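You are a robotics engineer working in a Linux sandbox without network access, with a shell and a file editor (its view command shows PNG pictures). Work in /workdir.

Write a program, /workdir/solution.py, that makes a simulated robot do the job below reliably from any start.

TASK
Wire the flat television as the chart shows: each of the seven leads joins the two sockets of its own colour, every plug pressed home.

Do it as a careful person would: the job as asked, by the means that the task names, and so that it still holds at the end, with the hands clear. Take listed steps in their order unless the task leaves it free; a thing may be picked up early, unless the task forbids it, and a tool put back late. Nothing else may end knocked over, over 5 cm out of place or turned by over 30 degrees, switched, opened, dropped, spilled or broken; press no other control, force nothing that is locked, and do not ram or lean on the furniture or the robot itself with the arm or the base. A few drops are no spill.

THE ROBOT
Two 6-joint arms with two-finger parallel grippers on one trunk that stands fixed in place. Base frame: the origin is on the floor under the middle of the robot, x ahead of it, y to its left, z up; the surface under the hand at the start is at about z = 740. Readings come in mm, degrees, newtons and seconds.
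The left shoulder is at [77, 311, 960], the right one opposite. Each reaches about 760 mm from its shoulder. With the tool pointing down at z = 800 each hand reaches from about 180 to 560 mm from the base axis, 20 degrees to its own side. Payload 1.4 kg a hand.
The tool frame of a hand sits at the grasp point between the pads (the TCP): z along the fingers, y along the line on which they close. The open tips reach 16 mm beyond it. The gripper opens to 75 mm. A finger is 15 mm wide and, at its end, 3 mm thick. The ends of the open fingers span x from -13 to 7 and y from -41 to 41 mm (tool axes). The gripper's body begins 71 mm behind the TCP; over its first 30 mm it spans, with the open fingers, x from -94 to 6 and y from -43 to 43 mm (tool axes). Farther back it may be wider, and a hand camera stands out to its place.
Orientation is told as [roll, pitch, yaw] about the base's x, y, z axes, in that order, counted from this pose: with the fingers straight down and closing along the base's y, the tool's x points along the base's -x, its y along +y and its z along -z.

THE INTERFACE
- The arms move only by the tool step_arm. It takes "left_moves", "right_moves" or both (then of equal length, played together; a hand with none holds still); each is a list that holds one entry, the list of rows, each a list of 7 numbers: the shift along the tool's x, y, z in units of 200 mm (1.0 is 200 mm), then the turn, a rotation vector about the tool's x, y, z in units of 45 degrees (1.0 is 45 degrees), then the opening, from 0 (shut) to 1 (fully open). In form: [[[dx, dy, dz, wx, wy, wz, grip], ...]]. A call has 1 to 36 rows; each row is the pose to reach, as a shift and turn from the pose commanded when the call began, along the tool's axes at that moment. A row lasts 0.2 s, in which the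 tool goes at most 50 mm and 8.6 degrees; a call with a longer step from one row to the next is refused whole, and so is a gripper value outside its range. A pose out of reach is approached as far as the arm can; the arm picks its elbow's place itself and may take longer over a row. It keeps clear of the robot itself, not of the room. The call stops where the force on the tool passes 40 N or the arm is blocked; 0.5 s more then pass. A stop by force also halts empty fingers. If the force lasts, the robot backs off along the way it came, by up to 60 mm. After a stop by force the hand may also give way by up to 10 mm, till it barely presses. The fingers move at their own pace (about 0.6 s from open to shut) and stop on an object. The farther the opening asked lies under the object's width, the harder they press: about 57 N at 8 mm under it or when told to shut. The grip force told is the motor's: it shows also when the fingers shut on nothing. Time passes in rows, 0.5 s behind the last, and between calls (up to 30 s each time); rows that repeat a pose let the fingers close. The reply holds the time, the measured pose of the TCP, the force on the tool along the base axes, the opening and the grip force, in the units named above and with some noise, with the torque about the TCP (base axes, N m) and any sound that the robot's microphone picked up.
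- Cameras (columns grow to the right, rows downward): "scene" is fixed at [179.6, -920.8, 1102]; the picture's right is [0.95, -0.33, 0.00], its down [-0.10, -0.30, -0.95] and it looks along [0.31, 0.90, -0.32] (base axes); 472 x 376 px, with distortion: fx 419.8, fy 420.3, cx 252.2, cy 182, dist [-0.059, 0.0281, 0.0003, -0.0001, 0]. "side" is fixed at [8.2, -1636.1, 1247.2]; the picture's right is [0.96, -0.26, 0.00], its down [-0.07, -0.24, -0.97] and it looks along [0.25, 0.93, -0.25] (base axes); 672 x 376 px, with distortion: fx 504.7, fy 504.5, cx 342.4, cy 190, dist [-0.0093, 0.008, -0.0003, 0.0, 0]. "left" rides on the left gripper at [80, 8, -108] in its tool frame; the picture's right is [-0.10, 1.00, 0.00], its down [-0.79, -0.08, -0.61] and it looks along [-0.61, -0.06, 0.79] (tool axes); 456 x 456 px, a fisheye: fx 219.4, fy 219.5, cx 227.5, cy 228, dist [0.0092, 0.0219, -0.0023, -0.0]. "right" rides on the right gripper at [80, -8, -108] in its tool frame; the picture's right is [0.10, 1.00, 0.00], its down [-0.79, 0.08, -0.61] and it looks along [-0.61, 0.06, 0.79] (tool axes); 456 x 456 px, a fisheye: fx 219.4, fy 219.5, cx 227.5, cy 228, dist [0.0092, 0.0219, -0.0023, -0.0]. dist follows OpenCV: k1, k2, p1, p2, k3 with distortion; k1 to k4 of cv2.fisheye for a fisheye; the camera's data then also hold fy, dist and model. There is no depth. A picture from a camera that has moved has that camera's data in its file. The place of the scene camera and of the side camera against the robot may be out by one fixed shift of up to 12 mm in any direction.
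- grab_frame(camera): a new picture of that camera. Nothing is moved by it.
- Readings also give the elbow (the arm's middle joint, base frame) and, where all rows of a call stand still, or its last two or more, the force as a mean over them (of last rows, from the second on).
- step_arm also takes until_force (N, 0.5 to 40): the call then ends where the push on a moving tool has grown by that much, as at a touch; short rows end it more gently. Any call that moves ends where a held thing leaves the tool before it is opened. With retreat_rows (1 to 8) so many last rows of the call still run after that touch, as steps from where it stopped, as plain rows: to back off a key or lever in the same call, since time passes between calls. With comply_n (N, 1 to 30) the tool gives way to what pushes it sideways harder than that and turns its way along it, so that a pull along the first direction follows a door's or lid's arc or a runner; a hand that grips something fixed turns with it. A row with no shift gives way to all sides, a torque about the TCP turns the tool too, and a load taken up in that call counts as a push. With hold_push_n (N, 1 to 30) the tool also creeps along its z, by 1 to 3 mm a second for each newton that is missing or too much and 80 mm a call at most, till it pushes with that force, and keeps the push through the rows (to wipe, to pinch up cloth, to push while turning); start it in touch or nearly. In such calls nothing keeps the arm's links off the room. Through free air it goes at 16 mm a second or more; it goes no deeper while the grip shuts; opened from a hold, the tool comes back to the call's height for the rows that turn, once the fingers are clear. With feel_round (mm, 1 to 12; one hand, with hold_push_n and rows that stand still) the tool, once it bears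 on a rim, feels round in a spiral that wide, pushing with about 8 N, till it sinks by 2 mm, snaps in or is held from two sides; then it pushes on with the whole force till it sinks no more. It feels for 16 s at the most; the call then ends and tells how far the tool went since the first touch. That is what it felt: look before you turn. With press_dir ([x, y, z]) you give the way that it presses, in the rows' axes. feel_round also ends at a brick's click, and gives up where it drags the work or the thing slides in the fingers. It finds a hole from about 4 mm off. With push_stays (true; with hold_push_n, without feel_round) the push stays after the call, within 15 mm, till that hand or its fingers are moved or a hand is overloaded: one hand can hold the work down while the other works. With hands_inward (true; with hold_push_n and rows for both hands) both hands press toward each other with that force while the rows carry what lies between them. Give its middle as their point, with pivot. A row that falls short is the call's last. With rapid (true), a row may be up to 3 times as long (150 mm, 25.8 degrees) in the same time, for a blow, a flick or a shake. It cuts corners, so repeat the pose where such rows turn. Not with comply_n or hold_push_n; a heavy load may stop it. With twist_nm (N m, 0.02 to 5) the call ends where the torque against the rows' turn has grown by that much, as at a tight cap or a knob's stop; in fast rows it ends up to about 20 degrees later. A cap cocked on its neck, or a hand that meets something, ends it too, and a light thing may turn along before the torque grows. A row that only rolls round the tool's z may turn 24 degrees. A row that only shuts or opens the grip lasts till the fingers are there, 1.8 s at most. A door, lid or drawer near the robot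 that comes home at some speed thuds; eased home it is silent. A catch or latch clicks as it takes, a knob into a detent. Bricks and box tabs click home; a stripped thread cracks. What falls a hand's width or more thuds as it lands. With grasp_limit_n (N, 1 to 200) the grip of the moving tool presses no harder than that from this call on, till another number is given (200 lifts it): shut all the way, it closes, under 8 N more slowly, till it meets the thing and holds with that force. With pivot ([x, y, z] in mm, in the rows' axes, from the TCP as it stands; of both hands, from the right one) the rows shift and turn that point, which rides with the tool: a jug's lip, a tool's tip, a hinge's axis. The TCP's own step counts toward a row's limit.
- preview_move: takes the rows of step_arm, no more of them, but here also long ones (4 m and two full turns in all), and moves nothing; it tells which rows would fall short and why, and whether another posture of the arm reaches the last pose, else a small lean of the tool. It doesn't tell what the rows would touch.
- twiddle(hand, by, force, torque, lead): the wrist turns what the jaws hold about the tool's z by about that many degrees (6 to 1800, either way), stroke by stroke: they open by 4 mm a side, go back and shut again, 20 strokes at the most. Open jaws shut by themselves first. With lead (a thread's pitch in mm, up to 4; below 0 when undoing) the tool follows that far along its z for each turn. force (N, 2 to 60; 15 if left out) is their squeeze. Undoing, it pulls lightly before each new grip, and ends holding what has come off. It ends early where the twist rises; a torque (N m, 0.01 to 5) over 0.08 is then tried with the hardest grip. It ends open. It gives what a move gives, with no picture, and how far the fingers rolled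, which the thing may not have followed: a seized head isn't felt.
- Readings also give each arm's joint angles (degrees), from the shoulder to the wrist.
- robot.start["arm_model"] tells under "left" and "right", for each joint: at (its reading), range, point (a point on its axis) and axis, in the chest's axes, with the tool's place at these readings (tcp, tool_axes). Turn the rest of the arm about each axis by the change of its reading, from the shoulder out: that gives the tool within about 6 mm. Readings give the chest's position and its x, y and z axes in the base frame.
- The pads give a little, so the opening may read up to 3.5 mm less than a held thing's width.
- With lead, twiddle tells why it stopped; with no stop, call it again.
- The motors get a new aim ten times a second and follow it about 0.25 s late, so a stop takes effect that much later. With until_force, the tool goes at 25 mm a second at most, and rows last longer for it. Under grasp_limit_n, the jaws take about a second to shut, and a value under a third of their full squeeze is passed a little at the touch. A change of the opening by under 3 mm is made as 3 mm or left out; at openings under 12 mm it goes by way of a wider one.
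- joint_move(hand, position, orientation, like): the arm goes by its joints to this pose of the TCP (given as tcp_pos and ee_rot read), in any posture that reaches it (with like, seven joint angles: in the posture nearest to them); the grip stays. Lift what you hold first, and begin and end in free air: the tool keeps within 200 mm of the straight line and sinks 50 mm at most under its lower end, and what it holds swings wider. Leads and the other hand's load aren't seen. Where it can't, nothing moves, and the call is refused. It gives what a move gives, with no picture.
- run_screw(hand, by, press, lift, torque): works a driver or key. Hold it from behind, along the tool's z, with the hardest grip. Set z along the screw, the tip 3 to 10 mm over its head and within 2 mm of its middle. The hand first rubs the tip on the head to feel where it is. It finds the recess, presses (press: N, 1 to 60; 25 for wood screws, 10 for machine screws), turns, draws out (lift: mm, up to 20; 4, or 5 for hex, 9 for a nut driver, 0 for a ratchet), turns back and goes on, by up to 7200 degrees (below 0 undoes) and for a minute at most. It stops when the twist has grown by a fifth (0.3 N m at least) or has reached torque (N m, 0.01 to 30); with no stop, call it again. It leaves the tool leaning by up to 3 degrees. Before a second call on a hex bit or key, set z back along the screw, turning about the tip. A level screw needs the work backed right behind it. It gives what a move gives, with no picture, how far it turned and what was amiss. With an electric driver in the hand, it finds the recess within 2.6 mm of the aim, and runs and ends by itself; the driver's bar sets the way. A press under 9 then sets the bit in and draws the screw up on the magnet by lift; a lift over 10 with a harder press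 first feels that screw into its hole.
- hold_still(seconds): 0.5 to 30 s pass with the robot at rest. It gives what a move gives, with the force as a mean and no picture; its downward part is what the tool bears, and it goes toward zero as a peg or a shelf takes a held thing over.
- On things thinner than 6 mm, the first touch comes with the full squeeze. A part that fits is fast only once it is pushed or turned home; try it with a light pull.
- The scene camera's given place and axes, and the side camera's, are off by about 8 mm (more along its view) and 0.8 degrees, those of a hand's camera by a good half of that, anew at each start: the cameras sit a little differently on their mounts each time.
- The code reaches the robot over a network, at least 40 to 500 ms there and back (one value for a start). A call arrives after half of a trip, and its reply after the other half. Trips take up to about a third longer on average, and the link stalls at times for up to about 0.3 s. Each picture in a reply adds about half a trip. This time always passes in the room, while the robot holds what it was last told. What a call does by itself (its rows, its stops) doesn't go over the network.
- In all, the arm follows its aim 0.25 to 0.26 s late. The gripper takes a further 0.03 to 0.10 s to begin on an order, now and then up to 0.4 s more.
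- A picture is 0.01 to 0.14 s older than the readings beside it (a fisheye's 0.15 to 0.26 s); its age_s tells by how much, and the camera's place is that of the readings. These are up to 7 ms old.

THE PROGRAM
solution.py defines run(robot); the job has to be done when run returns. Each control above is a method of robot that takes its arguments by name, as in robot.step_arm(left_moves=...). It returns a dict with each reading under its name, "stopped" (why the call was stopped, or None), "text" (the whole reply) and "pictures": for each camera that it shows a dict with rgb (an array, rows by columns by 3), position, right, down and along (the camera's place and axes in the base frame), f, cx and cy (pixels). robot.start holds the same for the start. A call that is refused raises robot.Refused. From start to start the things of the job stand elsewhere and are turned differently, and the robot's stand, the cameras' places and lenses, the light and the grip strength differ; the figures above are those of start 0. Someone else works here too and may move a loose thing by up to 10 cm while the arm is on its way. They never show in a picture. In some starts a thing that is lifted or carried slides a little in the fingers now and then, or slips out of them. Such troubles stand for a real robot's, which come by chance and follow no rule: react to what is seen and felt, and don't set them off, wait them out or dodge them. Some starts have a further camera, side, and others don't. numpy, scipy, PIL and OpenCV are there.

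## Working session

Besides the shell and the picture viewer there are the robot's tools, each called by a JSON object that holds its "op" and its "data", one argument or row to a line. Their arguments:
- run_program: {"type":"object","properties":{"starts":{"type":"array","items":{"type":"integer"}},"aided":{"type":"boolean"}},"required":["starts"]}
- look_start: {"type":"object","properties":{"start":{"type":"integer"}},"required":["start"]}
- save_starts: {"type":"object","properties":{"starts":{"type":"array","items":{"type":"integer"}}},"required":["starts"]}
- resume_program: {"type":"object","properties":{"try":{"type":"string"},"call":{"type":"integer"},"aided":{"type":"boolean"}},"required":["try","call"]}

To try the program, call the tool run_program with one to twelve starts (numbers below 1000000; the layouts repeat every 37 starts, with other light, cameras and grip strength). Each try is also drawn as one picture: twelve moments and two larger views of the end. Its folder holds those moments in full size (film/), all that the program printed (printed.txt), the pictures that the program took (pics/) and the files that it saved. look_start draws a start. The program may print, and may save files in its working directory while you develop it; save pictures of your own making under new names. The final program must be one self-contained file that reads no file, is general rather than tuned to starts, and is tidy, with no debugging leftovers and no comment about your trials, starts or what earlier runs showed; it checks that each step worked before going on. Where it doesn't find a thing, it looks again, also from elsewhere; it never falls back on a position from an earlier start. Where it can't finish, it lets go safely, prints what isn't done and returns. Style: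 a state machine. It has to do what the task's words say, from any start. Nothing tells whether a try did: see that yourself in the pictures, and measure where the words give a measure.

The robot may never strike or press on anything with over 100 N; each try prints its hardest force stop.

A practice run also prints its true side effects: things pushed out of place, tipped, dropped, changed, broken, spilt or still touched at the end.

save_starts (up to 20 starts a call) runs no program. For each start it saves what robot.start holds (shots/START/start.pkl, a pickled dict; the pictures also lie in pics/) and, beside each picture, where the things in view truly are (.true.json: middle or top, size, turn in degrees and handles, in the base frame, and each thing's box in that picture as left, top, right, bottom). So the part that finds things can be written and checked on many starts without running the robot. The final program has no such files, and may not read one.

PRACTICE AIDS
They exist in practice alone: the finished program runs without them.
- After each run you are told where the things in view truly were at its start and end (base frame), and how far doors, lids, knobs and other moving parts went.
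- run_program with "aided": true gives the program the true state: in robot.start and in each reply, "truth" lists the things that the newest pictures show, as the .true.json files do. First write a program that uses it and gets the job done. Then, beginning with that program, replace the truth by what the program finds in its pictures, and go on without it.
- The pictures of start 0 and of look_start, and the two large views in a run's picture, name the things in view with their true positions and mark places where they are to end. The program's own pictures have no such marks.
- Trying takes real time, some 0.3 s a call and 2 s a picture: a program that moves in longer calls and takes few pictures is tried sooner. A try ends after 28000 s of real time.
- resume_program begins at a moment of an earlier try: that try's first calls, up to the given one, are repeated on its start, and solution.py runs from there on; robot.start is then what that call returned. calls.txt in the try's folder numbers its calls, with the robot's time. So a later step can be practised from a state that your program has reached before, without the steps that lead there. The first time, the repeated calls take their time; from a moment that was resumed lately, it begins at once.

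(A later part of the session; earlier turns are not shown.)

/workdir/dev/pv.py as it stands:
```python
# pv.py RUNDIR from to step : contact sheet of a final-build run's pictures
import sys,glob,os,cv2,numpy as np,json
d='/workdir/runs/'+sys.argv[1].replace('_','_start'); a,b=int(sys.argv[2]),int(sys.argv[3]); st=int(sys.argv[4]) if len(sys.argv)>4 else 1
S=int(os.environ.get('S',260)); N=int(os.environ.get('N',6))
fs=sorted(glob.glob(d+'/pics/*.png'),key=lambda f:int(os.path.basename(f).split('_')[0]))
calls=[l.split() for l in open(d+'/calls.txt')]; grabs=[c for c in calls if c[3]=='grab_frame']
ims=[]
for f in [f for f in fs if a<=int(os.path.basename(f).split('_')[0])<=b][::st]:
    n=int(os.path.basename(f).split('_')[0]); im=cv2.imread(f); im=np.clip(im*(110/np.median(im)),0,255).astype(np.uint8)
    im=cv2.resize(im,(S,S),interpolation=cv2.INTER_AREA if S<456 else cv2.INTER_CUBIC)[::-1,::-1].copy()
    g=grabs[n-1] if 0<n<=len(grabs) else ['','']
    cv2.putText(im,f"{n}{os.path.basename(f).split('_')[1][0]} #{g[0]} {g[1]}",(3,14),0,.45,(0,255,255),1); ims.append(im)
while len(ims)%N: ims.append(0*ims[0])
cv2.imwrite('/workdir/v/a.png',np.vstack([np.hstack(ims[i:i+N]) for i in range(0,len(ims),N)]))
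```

View /workdir/v/a.png

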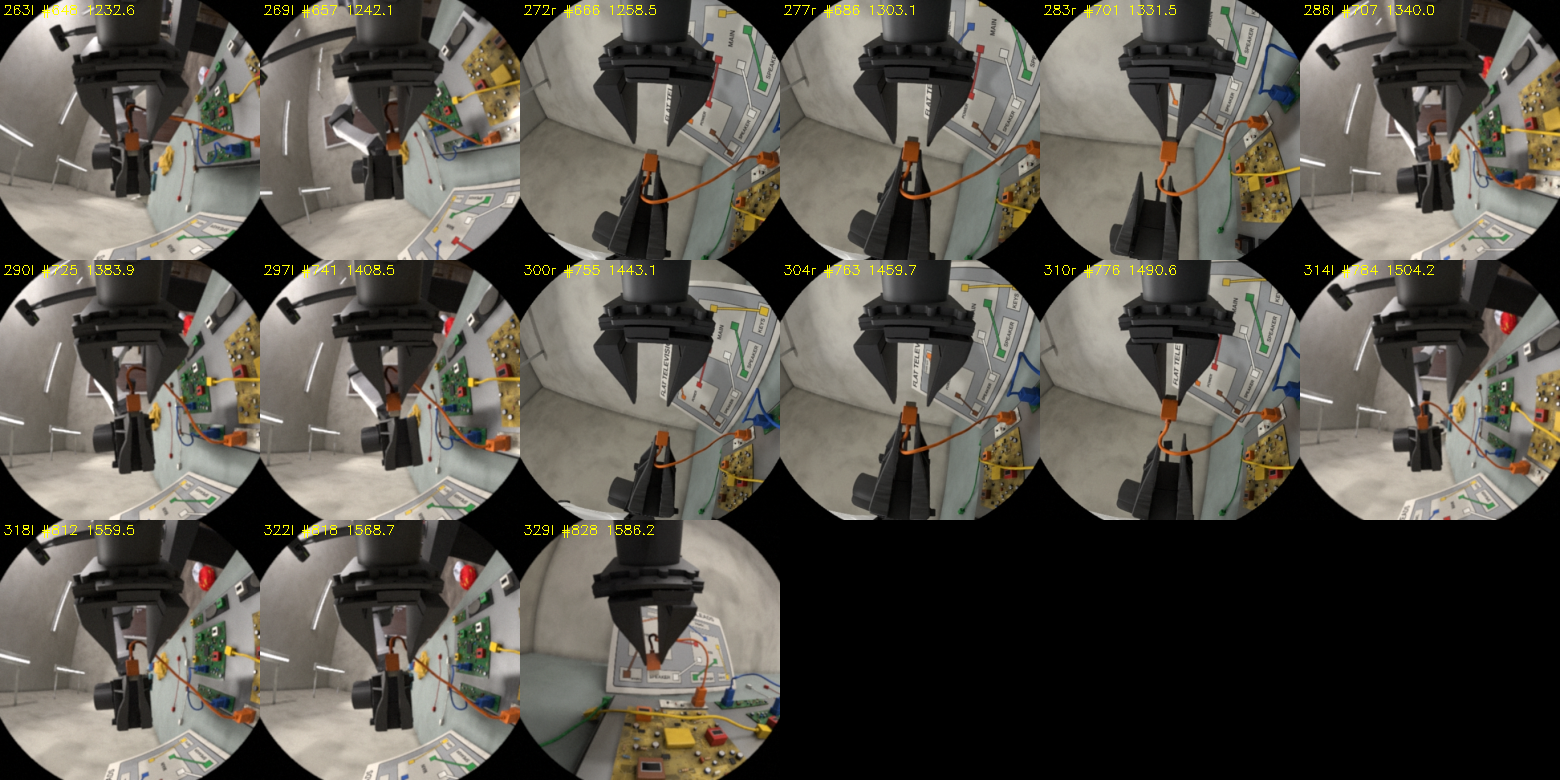

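```bash
cd /workdir && sed -i "s/g=grabs\[n-1\] if 0<n<=len(grabs) else \['',''\]/g=calls[n-1] if n else ['','']/" dev/pv.py && python dev/pv.py 045_60 20 135 2 && cp v/a.png v/b.png && python dev/pv.py 045_60 760 900 2
```

```text
(no output)
```

View /workdir/v/b.png

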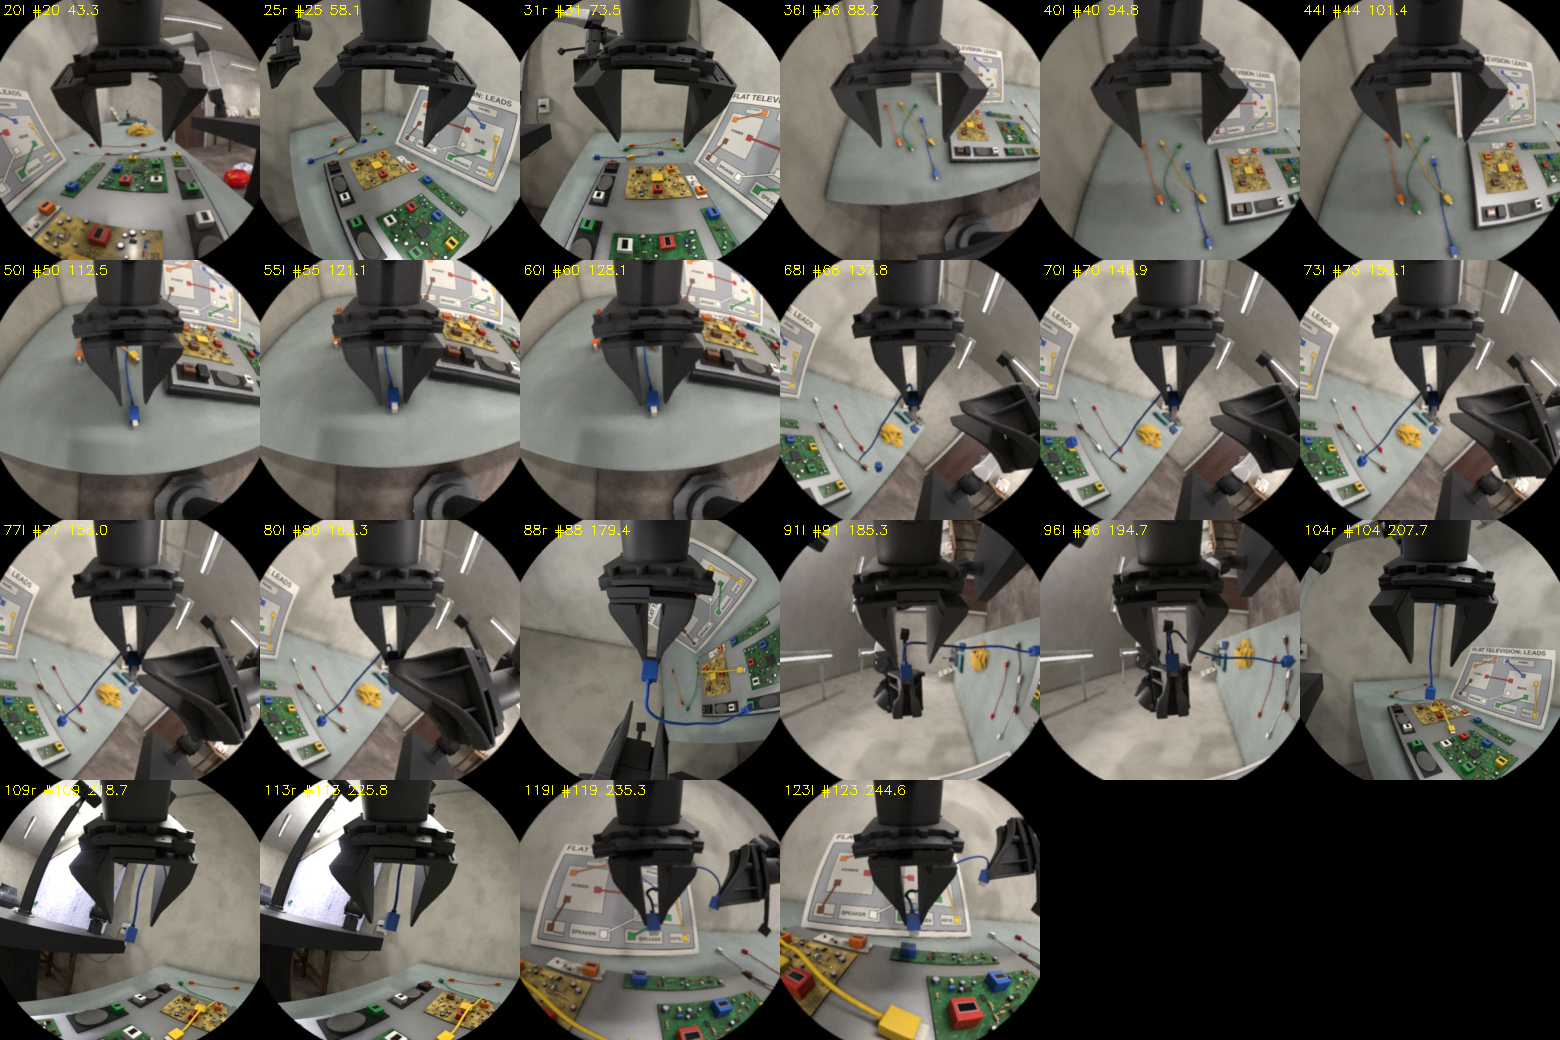

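View /workdir/v/a.png

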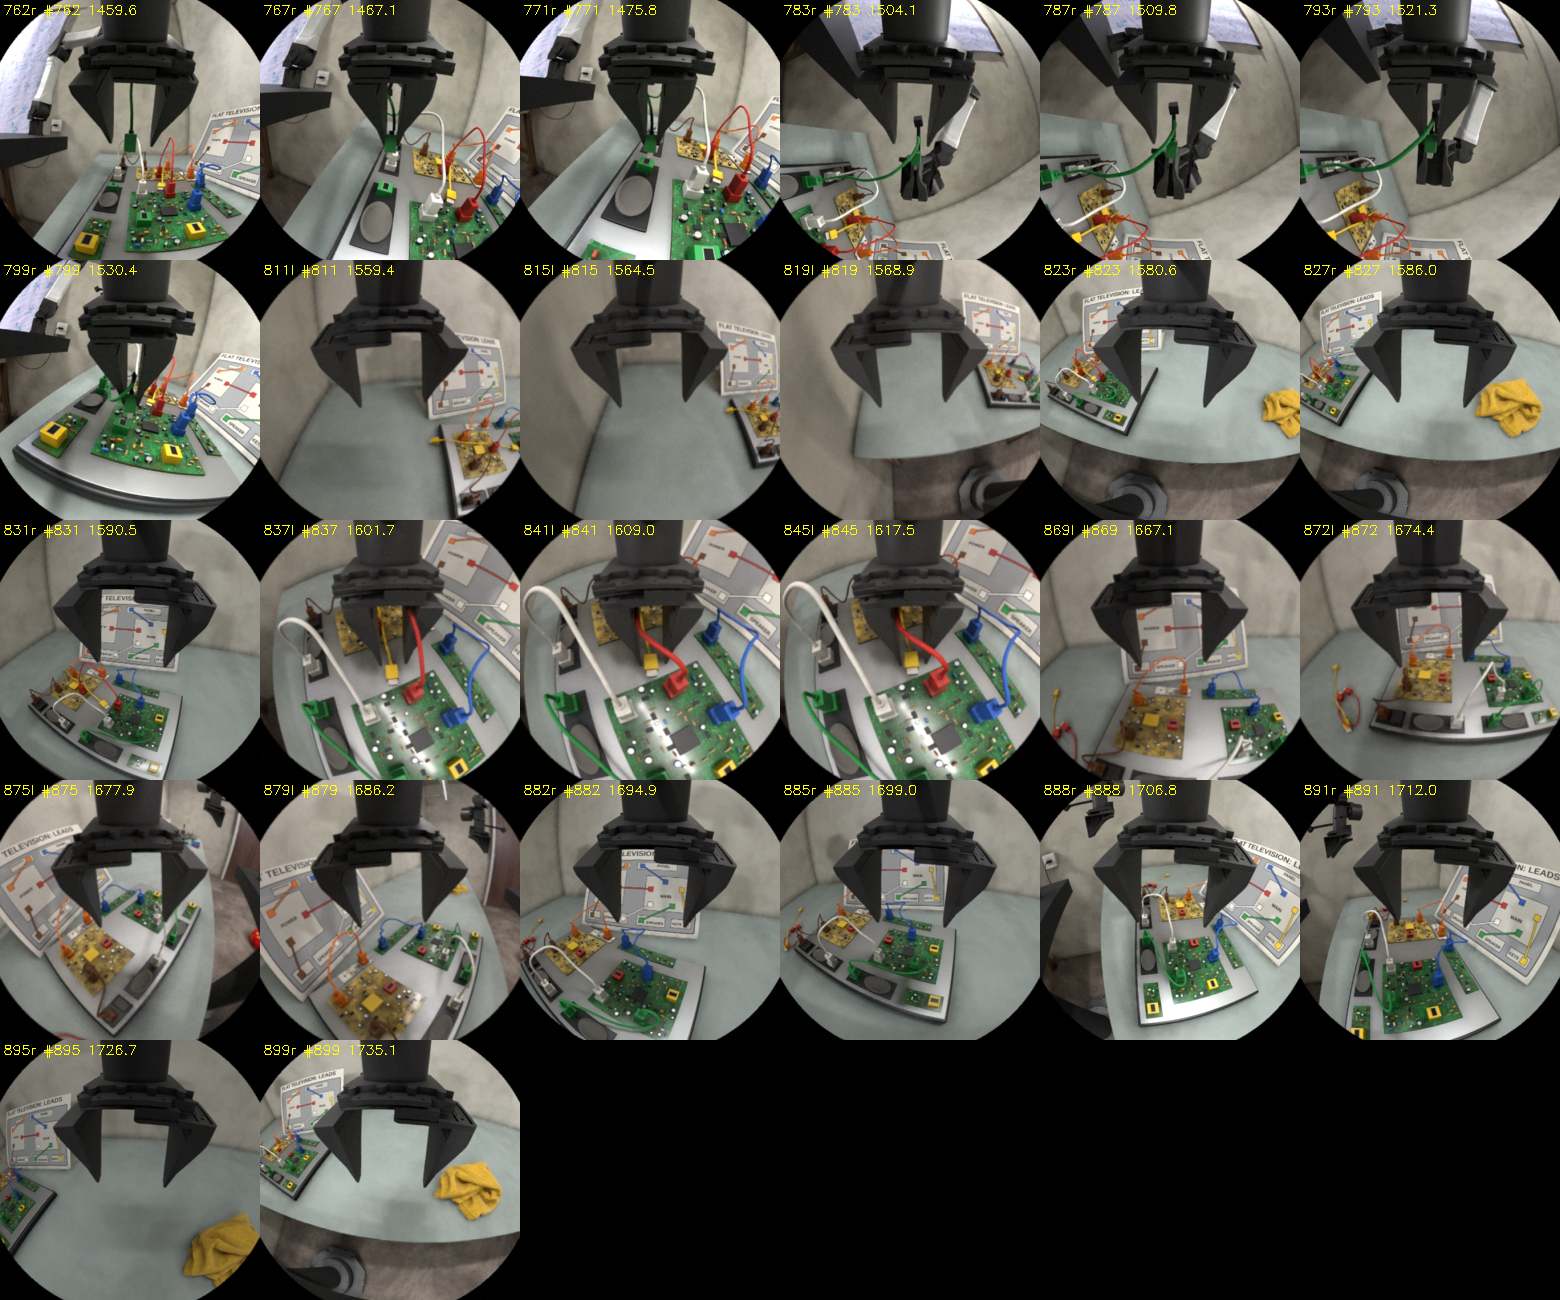

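```bash
cd /workdir && awk '$4=="joint_move"{printf "%s@%s ",$1,$2}' runs/045_start35/calls.txt; echo; python dev/pv.py 045_35 300 520 3
```

```text
1@1.2 2@2.4 107@235.3 108@236.3 181@402.9 182@404.0 334@743.1 335@744.1 368@816.5 370@822.3 371@823.3 533@1176.5 534@1177.5 536@1185.9 537@1186.9 633@1409.9 634@1411.2 637@1427.4 638@1428.4 695@1550.7 696@1551.7 698@1562.8 699@1563.9 948@2121.9 949@2122.9 965@2155.9 966@2156.9 1008@2245.8 1009@2247.0 1100@2465.6 1101@2466.6 1143@2553.2 1144@2554.2 1238@2771.5 1239@2772.5 
```

View /workdir/v/a.png

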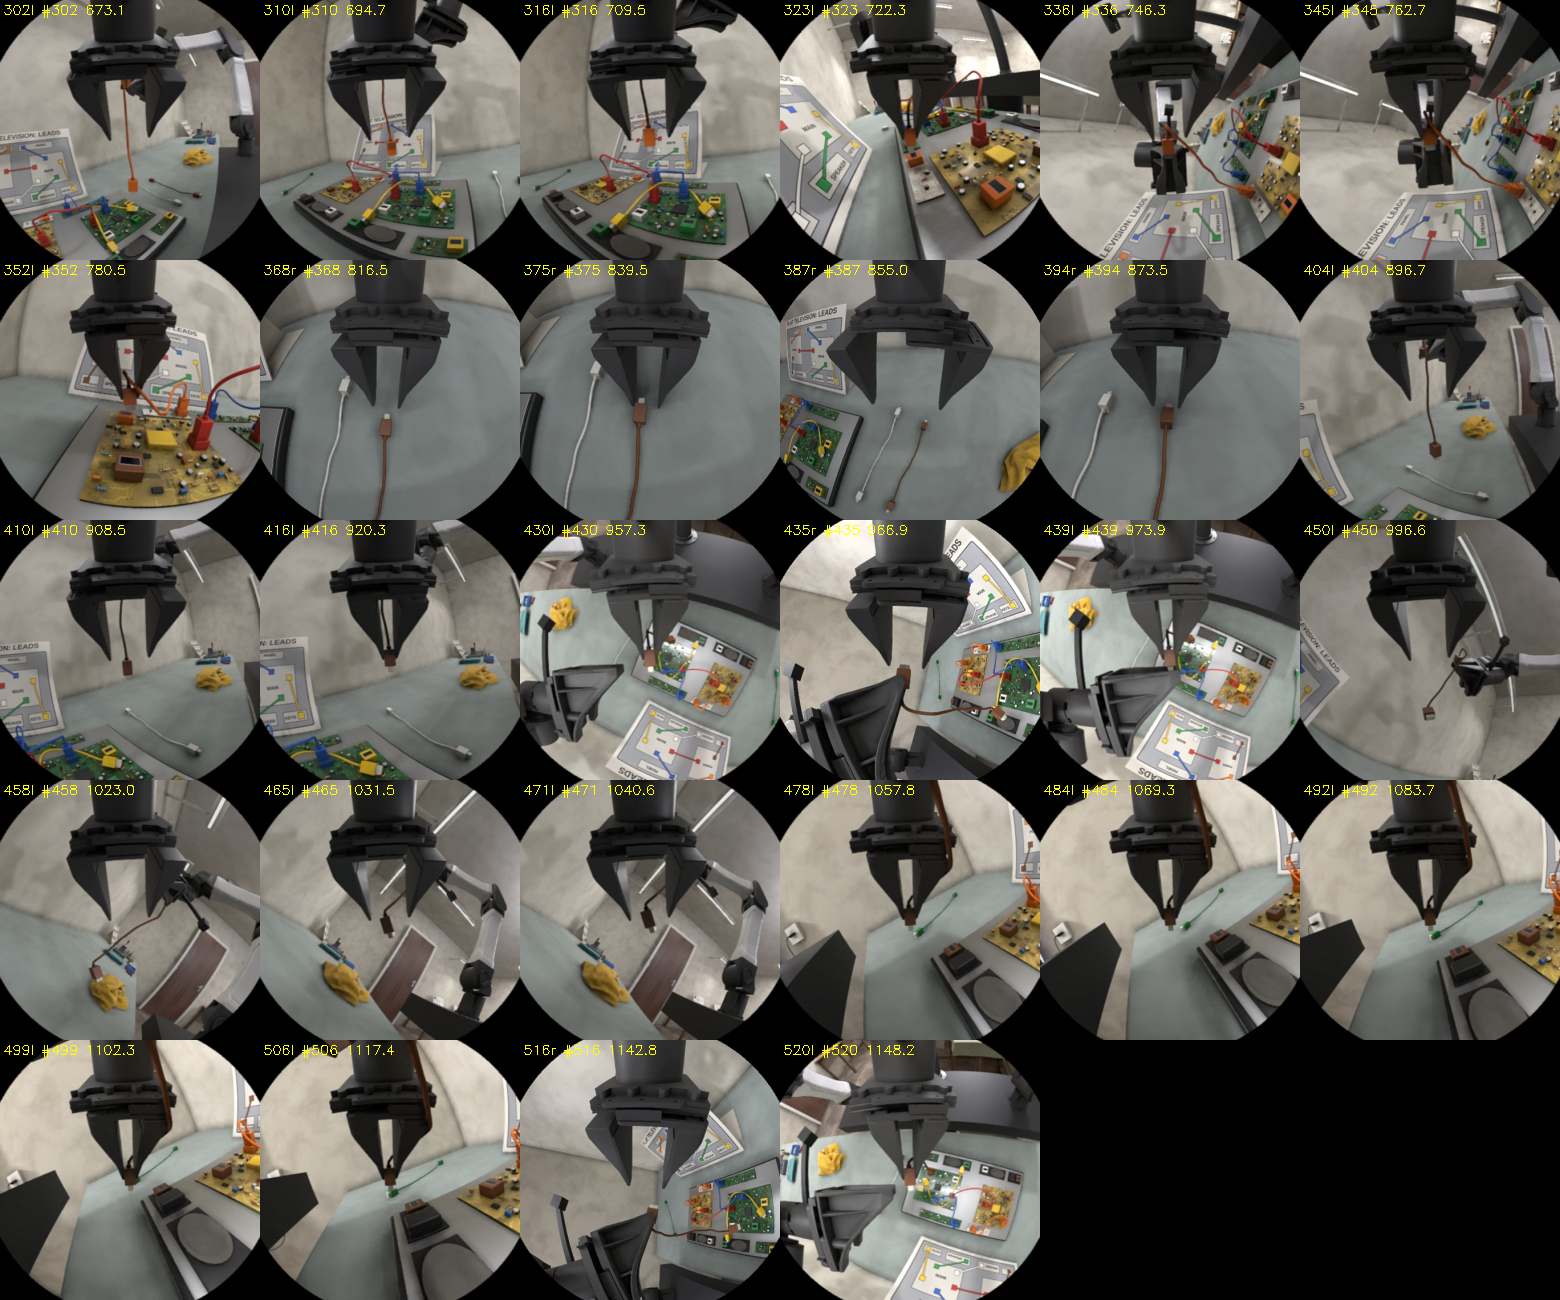

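```bash
cd /workdir && cat dev/hook.py | head -120; cat dev/x5.py; cat dev/u.py; grep -n "^SOCKETS" -A12 src/b_see.py; grep -n "def find_lead" -A75 src/b_see.py
```

```text
# ---- development hooks
import pickle, time, traceback
np.set_printoptions(precision=1, suppress=True, linewidth=200)
LOGF = open('log.txt', 'w'); LOOKS = []; J = [None]; NCALL = [0]; CAP = [99999]; WALL = Counter()
def log(*a):
    t = J[0].arms.reading['time_s'] if J[0] else 0
    print(f'{t:6.1f} #{NCALL[0]}', *a, file=LOGF, flush=True)
class Proxy:
    def __init__(s, r): s.r = r; s.start = r.start; s.Refused = r.Refused; s.truth = r.start.get('truth')
    def __getattr__(s, n):
        def f(**k):
            if NCALL[0] >= CAP[0]: raise RuntimeError('cap')
            t0 = time.time(); rep = getattr(s.r, n)(**k); NCALL[0] += 1; WALL[n] += time.time() - t0; WALL['n' + n] += 1
            if rep.get('truth'): s.truth = rep['truth']
            odd = [l for l in rep['text'].split('\n') if l and not l.startswith(('time_s', 'left_', 'right_', 'chest', 'stops so far', 'left joints allow', 'right joints allow', 'head pan'))]
            if odd and n != 'grab_frame': log('   TEXT', n, odd)
            return rep
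        return f
_look = Arms.look
def look(s, h):
    v = _look(s, h); p = dict(s.picture); p['rgb'] = None
    v.rec = dict(n=NCALL[0], h=h, pic=p, tool=v.tool, mount=s.mount[h], gap=v.gap, bal=s.balance[h], fits=[], truth=s.robot.truth, state=STATE[0], colour=J[0].colour, tv=J[0].room.tv)
    LOOKS.append(v.rec); return v
Arms.look = look
_fp = find_plug
def find_plug(view, colour, prior, spread):
    pose, f = _fp(view, colour, prior, spread); view.rec['fits'].append(('plug', colour, prior, np.array(spread), pose, f))
    T = [np.array(t['centre']) for t in view.rec['truth'] or [] if t['name'] == colour + ' plug']
    c = put(pose, [(0, 0, 3.5)])[0]
    log('   plug', view.rec['h'][0], f'{f:.2f}', 'in tool', place(inv(view.tool) @ pose), round(Hold(inv(view.tool) @ pose).tilt), round(roll_between(turn(Y, Hold(inv(view.tool) @ pose).tilt), inv(view.tool) @ pose)), 'd', untwist(inv(prior) @ pose), 'err', min((c - t for t in T), key=norm) if T else '')
    return pose, f
_fl = find_lead
def find_lead(view, colour, *a, **k):
    p, sc = _fl(view, colour, *a, **k); view.rec['fits'].append(('lead', colour, p, sc))
    if sc > .3: log('   lead', colour, round(sc, 2), p[0], p[-1])
    return p, sc
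_flp = find_loose_plug
def find_loose_plug(view, colour, *a, **k):
    global find_plug
    keep, find_plug = find_plug, _fp
    try: p, sc = _flp(view, colour, *a, **k)
    finally: find_plug = keep
    view.rec['fits'].append(('lead', colour, p, sc))
    if sc > .2: log('   loose', colour, round(sc, 2), p[0], p[-1])
    return p, sc
_ft = find_tv
def find_tv(view, *a):
    p, f = _ft(view, *a); view.rec['fits'].append(('tv', p, f)); log('   tv', round(f, 2), untwist(p)); return p, f
_op = optimise
def optimise(cost, centre, *a):
    t = time.process_time(); x, c = _op(cost, centre, *a)
    if c > .3: log('   opt', len(x), round(c, 2), x if len(x) < 7 else '', round(time.process_time() - t, 1))
    return x, c
STATE = ['']
def wrap(cls, name, after=None, state=False):
    f = getattr(cls, name)
    def g(s, *a, **k):
        if state: STATE[0] = name; log(name.upper(), s.colour, s.hand, round(s.wanted.tilt) if s.wanted and name[:4] == 'take' else '', s.berth.name if s.berth and name != 'recover' else '', {h: (round(v.tilt), round(v.front), 'wn'[not v.wide]) for h, v in s.holds.items()})
        try: r = f(s, *a, **k)
        except Setback as e:
            if state: log('SETBACK', e)
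            raise
        except (ArithmeticError, LookupError, ValueError) as e:
            if state: log('ERROR', traceback.format_exc()); _print('ERROR', name, repr(e)[:100])
            raise
        if after: after(s, r, *a)
        return r
    g.__name__ = name; setattr(cls, name, g)
for n in ('survey', 'fetch', 'take_hanging', 'take_over', 'seat', 'release', 'unplug', 'lay_down', 'recover', 'finish', 'inspect'):
    if hasattr(Job, n): wrap(Job, n, state=True)
def true_plug(j, near):
    T = [t for t in j.arms.robot.truth or [] if t['name'] == j.colour + ' plug']
    return min(T, key=lambda t: norm(np.array(t['centre']) - near)) if T else None
def _sight(s, r):
    b = s.berth
    LOOKS[-1]['fits'].append(('tv', s.seen_tv, 1)); LOOKS[-1]['berth'] = (b.hand, b.colour, b.index, b.yaw, b.hold.tilt)
    pl = s.arms.tool(b.hand) @ s.holds[b.hand].plug
    p = inv(b.mouth(s.seen_tv)) @ pl @ inv(inv(b.mouth(s.seen_tv)) @ frame(b.seated(s.seen_tv)[:3, :3]))
    t = true_plug(s, place(pl))
    log('  tip', r[0], 'h %.1f' % (r[0][2] - r[0][0] * r[1][2] / r[1][0]), 'rot', untwist(p)[3:], *(('true', b.mouth(s.seen_tv)[:3, :3].T @ (t['centre'] + 13.5 * pl[:3, 2] - place(b.mouth(s.seen_tv))), t['yaw'], t['tilt']) if t else ()))
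wrap(Job, 'sight', _sight)
wrap(Job, 'press', lambda s, r: log(' PRESS', r))
wrap(Job, 'enter', lambda s, r, aim, leans: log(' ENTER', aim, leans, put(inv(s.berth.mouth(s.seen_tv)) @ s.arms.tool(s.berth.hand) @ s.holds[s.berth.hand].plug, [PLUG_TIP * Z])[0], bool(r)))
wrap(Arms, 'grip', lambda s, r, h, o: log('  grip', h, o, 'gap', s.gap(h), 'z', place(s.tool(h))))
wrap(Arms, 'push', lambda s, r, h, *st: log('  push', st[-1][2], 'F', np.array(s.reading[h + '_force'])))
wrap(Job, 'plan_offer', lambda s, r, *a: log('  offer %.2f' % r[0], place(r[1]).round(), np.round(attitude_angles(r[1]))))
wrap(Job, 'plan_grip', lambda s, r, *a: log('  gripcost %.2f' % r[0]))
wrap(Job, 'plan_pass', lambda s, r, *a: log('  pass %.2f' % r[0], place(r[1]).round(), np.round(attitude_angles(r[1])), np.round(attitude_angles(r[2]))))
wrap(Job, 'plan_pick', lambda s, r, h, *a: r[0] < 9 and log('  pick', h, '%.2f' % r[0], place(r[1]).round(), round(r[2].tilt), r[2].wide))
wrap(Job, 'plan_lowering', lambda s, r, h, *a: log('  lower', h, place(r).round(), np.round(attitude_angles(r))))
wrap(Job, 'feel', lambda s, r, *a: log(' FEEL', s.depth))
wrap(Job, 'rise', lambda s, r, h: log('  rise lag', norm(put(s.arms.tool(h), [0 * Z, CAMERA]) - put(forward(h, s.arms.aim[h] - s.arms.sag[h]), [0 * Z, CAMERA]))))
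_play = Arms.play
def play(s, rows, *a):
    try: _play(s, rows, *a)
    finally:
        if 'other arm' in s.reading['text']:
            P = {h: Posture(h, np.array(rows[h]) if h in rows else s.aim[h][None], 20) for h in HANDS}
            log('   ARMS dist', P['left'].distance(P['right'].balls, RADII).round())
Arms.play = play
import sys as _sys
COV = set()
def _line(code, n):
    if code.co_filename == devrun.__code__.co_filename: COV.add(n)
    return _sys.monitoring.DISABLE
def devrun(robot, main):
    try:
        _sys.monitoring.use_tool_id(1, 'cov'); _sys.monitoring.register_callback(1, _sys.monitoring.events.LINE, _line); _sys.monitoring.set_events(1, _sys.monitoring.events.LINE)
    except Exception as e: log('nocov', e)
    t = time.process_time(); J[0] = Job(Proxy(robot))
    try: main(J[0])
    except Exception as e: print(repr(e)[:150]); log(traceback.format_exc())
    pickle.dump(LOOKS, open('L.pkl', 'wb')); open('cov.txt', 'w').write(' '.join(map(str, sorted(COV))))
    print('seated', len(J[0].room.seated), 'cpu', round(time.process_time() - t)); log('WALL', {k: round(v) for k, v in WALL.items()})
_print = print
def print(*a, **k):
    if k or not str(a[0]).split(',')[0] in (*SOCKETS, 'start'): _print(*a, **k)
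LAYOUTS = {0: [('blu', 357, 267), ('blu', 600, 248), ('bro', 500, -335), ('bro', 706, -254), ('ora', 306, 286), ('ora', 524, 391), ('red', 470, -473), ('red', 712, -388), ('yel', 410, 295), ('yel', 666, 287)], 1: [('blu', 308, 380), ('blu', 533, 285), ('bro', 353, -213), ('bro', 565, -275), ('ora', 354, 487), ('ora', 595, 489), ('red', 315, -370), ('red', 570, -340), ('yel', 194, 406), ('yel', 450, 393)], 2: [('blu', 271, 285), ('blu', 514, 280), ('bro', 195, -192), ('bro', 387, -302), ('ora', 304, 448), ('ora', 534, 521), ('red', 299, -326), ('red', 546, -392), ('yel', 200, 376), ('yel', 455, 357)], 3: [('blu', 180, 354), ('blu', 423, 362), ('bro', 206, -185), ('bro', 423, -224), ('ora', 198, 542), ('ora', 440, 535), ('red', 380, -278), ('red', 636, -276), ('yel', 210, 389), ('yel', 466, 374)], 4: [('blu', 384, 263), ('blu', 627, 252), ('bro', 384, -377), ('bro', 604, -354), ('ora', 297, 327), ('ora', 518, 424), ('red', 472, -375), ('red', 728, -390), ('yel', 380, 311), ('yel', 637, 297)], 5: [('blu', 202, 419), ('blu', 440, 364), ('bro', 307, -204), ('bro', 524, -246), ('ora', 201, 559), ('ora', 439, 517), ('red', 192, -275), ('red', 446, -244), ('yel', 306, 376), ('yel', 560, 370)], 6: [('blu', 231, 300), ('blu', 474, 318), ('bro', 389, -269), ('bro', 572, -145), ('ora', 201, 378), ('ora', 425, 468), ('red', 300, -302), ('red', 536, -399), ('yel', 298, 335), ('yel', 551, 376)], 7: [('blu', 256, 404), ('blu', 497, 367), ('bro', 309, -254), ('bro', 528, -283), ('ora', 401, 548), ('ora', 641, 518), ('red', 241, -363), ('red', 496, -333), ('yel', 227, 456), ('yel', 480, 414)], 8: [('blu', 275, 352), ('blu', 518, 356), ('bro', 281, -154), ('bro', 469, -271), ('ora', 391, 533), ('ora', 629, 491), ('red', 339, -317), ('red', 589, -264), ('yel', 342, 315), ('yel', 583, 402)],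 9: [('blu', 332, 345), ('blu', 573, 311), ('bro', 526, -340), ('bro', 712, -221), ('ora', 329, 491), ('ora', 570, 465), ('red', 372, -355), ('red', 627, -383), ('yel', 337, 389), ('yel', 592, 359)], 10: [('blu', 414, 292), ('blu', 657, 276), ('bro', 296, -233), ('bro', 509, -287), ('ora', 480, 440), ('ora', 719, 406), ('red', 377, -330), ('red', 629, -283), ('yel', 281, 304), ('yel', 535, 335)], 11: [('blu', 393, 267), ('blu', 636, 271), ('bro', 461, -334), ('bro', 674, -274), ('ora', 448, 325), ('ora', 688, 292), ('red', 429, -430), ('red', 663, -326), ('yel', 293, 312), ('yel', 536, 234)], 12: [('blu', 435, 329), ('blu', 653, 427), ('bro', 429, -265), ('bro', 650, -257), ('ora', 281, 400), ('ora', 521, 427), ('red', 340, -361), ('red', 596, -367), ('yel', 409, 400), ('yel', 653, 322)], 13: [('blu', 302, 396), ('blu', 544, 368), ('bro', 296, -231), ('bro', 514, -193), ('ora', 398, 607), ('ora', 609, 489), ('red', 444, -226), ('red', 671, -343), ('yel', 422, 421), ('yel', 678, 420)], 14: [('blu', 285, 349), ('blu', 528, 340), ('bro', 266, -243), ('bro', 486, -221), ('ora', 405, 438), ('ora', 645, 438), ('red', 405, -327), ('red', 657, -370), ('yel', 396, 358), ('yel', 541, 525)], 15: [('blu', 458, 318), ('blu', 697, 270), ('bro', 383, -230), ('bro', 581, -322), ('ora', 405, 431), ('ora', 644, 464), ('red', 405, -310), ('red', 659, -339), ('yel', 524, 370), ('yel', 766, 285)], 16: [('blu', 190, 387), ('blu', 433, 401), ('bro', 243, -229), ('bro', 462, -203), ('ora', 219, 618), ('ora', 443, 526), ('red', 382, -272), ('red', 637, -289), ('yel', 367, 428), ('yel', 604, 527)], 17: [('blu', 404, 246), ('blu', 647, 239), ('bro', 306, -314), ('bro', 520, -370), ('ora', 305, 344), ('ora', 544, 315), ('red', 396, -350), ('red', 644, -411), ('yel', 424, 295), ('yel', 658, 193)], 18: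 [('blu', 368, 380), ('blu', 611, 364), ('bro', 281, -149), ('bro', 493, -158), ('ora', 193, 547), ('ora', 434, 533), ('red', 327, -268), ('red', 572, -340), ('yel', 204, 389), ('yel', 447, 472)], 19: [('blu', 339, 286), ('blu', 581, 314), ('bro', 448, -288), ('bro', 668, -269), ('ora', 324, 432), ('ora', 559, 488), ('red', 320, -308), ('red', 576, -287), ('yel', 338, 341), ('yel', 576, 436)]}
_po = plan_order
def plan_order(room):
    p = _po(room); log(p, J[0].arms.offset); return p
def run(robot):
    CAP[0] = 1600
    devrun(robot, lambda j: j.run())
import sys,pickle,json,glob,os,time; sys.path.insert(0,'/workdir/dev')
from lib import *
np.set_printoptions(precision=2,suppress=True,linewidth=220)
def tool_of(r,h): return frame(Rotation.from_euler('xyz',r[h+'_ee_rot'],degrees=True).as_matrix(),r[h+'_tcp_pos'])@DOWN
def cam_of(p):
    u,_,v=np.linalg.svd(np.array([p['right'],p['down'],p['along']],float).T); return frame(u@v,p['position'])
def start(s): return pickle.load(open(f'/workdir/shots/{s}/start.pkl','rb'))
def nominal(h):
    s=SIDE[h]; u,_,v=np.linalg.svd(np.array([[-.0975*s,.995,0],[-.787,-.077*s,-.612],[-.609,-.06*s,.791]]).T); return frame(u@v,[80,8*s,-108])
def crop(v,c,r,sc,pts=(),gain=150):
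    M=np.array([[sc,0,-(c[0]-r)*sc],[0,sc,-(c[1]-r)*sc]],float); im=cv2.warpAffine(v.rgb,M,(int(2*r*sc),)*2,flags=cv2.INTER_CUBIC)
    im=np.clip(im*gain,0,255).astype(np.uint8)[:,:,::-1].copy()
    for uv,col in pts:
        for p in np.atleast_2d(uv)@M[:,:2].T+M[:,2]: cv2.circle(im,(int(p[0]*16),int(p[1]*16)),14,col,-1,cv2.LINE_AA,4)
    return im
def label(im,t):
    for i,l in enumerate(str(t).split('\n')):
        cv2.putText(im,l,(3,13+14*i),0,.45,(0,0,0),3); cv2.putText(im,l,(3,13+14*i),0,.45,(255,255,255),1)
    return im
def sheet(ims,n,f='/workdir/v/a.png'):
    h=max(i.shape[0] for i in ims); w=max(i.shape[1] for i in ims)
    ims=[cv2.copyMakeBorder(i,0,h-i.shape[0],0,w-i.shape[1],cv2.BORDER_CONSTANT) for i in ims]
    ims+=[ims[0]*0]*(-len(ims)%n); cv2.imwrite(f,np.vstack([np.hstack(ims[i:i+n]) for i in range(0,len(ims),n)]))
def loadpic(f):
    f=f.replace('.png',''); d=json.load(open(f+'.json')); d['rgb']=cv2.imread(f+'.png')[:,:,::-1].copy(); return d
def table_colour(p,tool,h):
    v=View(p,tool,nominal(h),75,np.ones(3)); px=v.rgb[v.free[...,0]>0]; r=px[:,0]/(px[:,1]+1); b=px[:,2]/(px[:,1]+1)
    px=px[(r>.85)&(r<1.1)&(b>.83)&(b<1.08)]; px=px[px[:,1]>np.percentile(px[:,1],60)]; return np.median(px,0)/TABLE_TINT
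_m={}
def startview(s,h):
    st=start(s); p=st['pictures'][h]; t=tool_of(st,h); bal=table_colour(p,t,h)
    m,f=calibrate_mount(View(p,t,nominal(h),75,bal),nominal(h)); _m[s,h]=m,bal,f
    return View(p,t,m,75,bal)
def runview(f,s,h,gap=75):
    if (s,h) not in _m: startview(s,h)
    m,bal,_=_m[s,h]; p=loadpic(f); return View(p,cam_of(p)@inv(nominal(h)),m,gap,bal)
309:SOCKETS = {"yellow": ((-89.3, -177.6), (29.0, -154.6)), "green": ((-89.1, -21.4), (-31.1, -124.5)),
310-           "white": ((-89.0, 45.9), (-31.0, -47.4)), "blue": ((54.2, -94.6), (113.6, -4.5)),
311-           "red": ((24.2, -44.5), (24.4, 75.9)), "orange": ((69.7, 156.2), (115.7, 60.7)),
312-           "brown": ((-12.6, 151.2), (-88.8, 179.3))}
313-SOCKET_TOP = 779.5
314-BOARDS = [((13, -100, -13), (127, 152, 0), "green"), ((29, 115, -13), (135, 123, 0), "yellow"),
315-          ((116, -64, -13), (32, 148, 0), "green"), ((-88.5, -160, -13), (29, 70, 0), "green")]
316-HOUSINGS = [((*xy, -5.8), (18.7, 18.8, 11.6), colour) for colour, pair in SOCKETS.items() for xy in pair]
317-SLOTS = [((*xy, 0), (6.6, 12.6, 0), "dark") for pair in SOCKETS.values() for xy in pair]
318-TV_COARSE, TV_FINE = Boxes(BOARDS, 8), Boxes(HOUSINGS, 4)
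319-TV_WHOLE = Boxes(BOARDS + HOUSINGS, 6)
320-TV_SHARP = Boxes(HOUSINGS + SLOTS, 3)
321-
673:def find_lead(view, colour, allowed, ground=flat_ground, decoys=(), whole=True):
674-    """A lying lead's course from a plug on, and its score.
675-
676-    allowed(points) tells where it may lie, ground(points) sets points down on what lies under them, and the decoys are
677-    places that proved to be something else.
678-    """
679-    grid, possible = lying_spots(view, allowed, ground, decoys)
680-    smooth = ndimage.uniform_filter(colour_at(view, colour, grid), 3)
681-    spots = grid[possible & (smooth > ndimage.uniform_filter(smooth, 13) + 0.06)]
682-    likeness, best = plug_likeness(view, colour, spots), (None, 0.0)
683-    for _ in range(5):
684-        if likeness.max(initial=0) < 0.3 or best[1] > 0.9:
685-            break
686-        near = norm(spots - spots[np.argmax(likeness)])
687-        plug = np.average(spots[near < 16], 0, likeness[near < 16] ** 3)
688-        path, score = trace_cable(view, colour, plug, whole, ground)
689-        score *= (0.6 + 0.4 * likeness.max()) * (0.7 + 0.3 * allowed(path).mean() if whole else 1)
690-        best = max(best, (path, score), key=lambda found: found[1])
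691-        likeness = likeness * (near > 20)
692-    return best
693-
694-
695-def find_loose_plug(view, colour, allowed, ground, decoys=()):
696-    """The same for a lead that has curled up or hardly shows on its ground: its plug is sought by its shape."""
697-    grid, possible = lying_spots(view, allowed, ground, decoys)
698-    spots = grid[possible & view.sees(view.project(grid)) & (norm(grid - view.eye) < 420)]
699-    tiles, scan, sketches = (spots[:, :2] // 70) @ [100, 1], PlugScan(view, colour), []
700-    for points in (spots[tiles == tile] for tile in np.unique(tiles)):
701-        middle = points.mean(0)
702-        slides = np.round(view.project(points) - view.project(middle)).astype(int)
703-        rots = np.array([turn(Z, yaw) @ turn(Y, 90) @ turn(Z, roll) for yaw in range(0, 360, 12) for roll in (0, 90)])
704-        scores = np.array([scan.rate(shift(middle) @ rot, slides) for rot in rots])
705-        which, where = np.unravel_index(scores.argmax(), scores.shape)
706-        sketches.append((scores.max(), shift(points[where]) @ rots[which]))
707-    best = None, 0.0
708-    for _, sketch in sorted(sketches, key=lambda sketch: -sketch[0])[:8]:
709-        plug, fit = find_plug(view, colour, sketch, (3.5, 3.5, 3.5, 10, 10, 30))
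710-        start = place(at_height(view, plug, sketch[2, 3], 30))
711-        path = start - 5 * Z - np.outer(np.arange(13) * TRACE_STEP, level(heading(plug[:3, 2])))
712-        score = 2.5 * (fit - 0.25) * (0.3 + 0.7 * shade_likeness(view, colour, start))
713-        if score > best[1] and has_colour(view, colour, plug):
714-            best = path, score
715-    return best
716-
717-
718-def lying_plug(path, yaw=0, pitch=0):
719-    """The pose of the plug at the start of a lead's course, if it lies on a narrow face, turned aside and down."""
720-    return shift(path[0] + 4 * Z) @ turn(Z, heading(path[0] - path[4]) + yaw) @ turn(Y, 90 + pitch) @ turn(Z, 90)
721-
722-
723-def find_lying_plug(view, colour, path):
724-    """That plug's pose and fit in a picture from close by; a kinked cable may have turned it any way."""
725-    plug, score = find_plug(view, colour, lying_plug(path), (4, 4, 4, 5, 8, 45))
726-    for pitch, yaw in product((0, 45), (0, 72, -72, 144, -144)):
727-        if score < 0.6:
728-            other, fit = find_plug(view, colour, lying_plug(path, yaw, pitch), (7, 7, 7, 22, 22, 60))
729-            plug, score = max((plug, score), (other, fit - 0.15), key=lambda found: found[1])
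730-    return plug, score * has_colour(view, colour, plug)
731-
732-
733-def at_height(view, plug, height, most=4):
734-    """One picture hardly shows how far off a plug is: the plug moved along the line of sight, towards a height."""
735-    way = unit(place(plug) - view.eye)
736-    return shift(way * np.clip(height - plug[2, 3], -most, most) / way[2]) @ plug
737-
738-
739-def clutter(view, colour, points):
740-    """How much of other leads lies at each point of the table."""
741-    uv = view.project(points)
742-    cues = sample(view.cues, uv)
743-    others = [i for i, name in enumerate(HUES) if HUES[name] != HUES.get(colour)]
744-    white = cues[..., CUES.index("white")]
745-    white = ramp(white - np.median(white), 0.1, 0.25) * (colour != "white")
746-    foreign = cues[..., CUES.index(colour)] < 0.5 + (colour == "white")
747-    return np.maximum(cues[..., others].max(-1) * foreign, white) * view.sees(uv)
748-
```

```bash
cd /workdir && python dev/pv.py 045_35 520 1000 7
```

```text
(no output)
```

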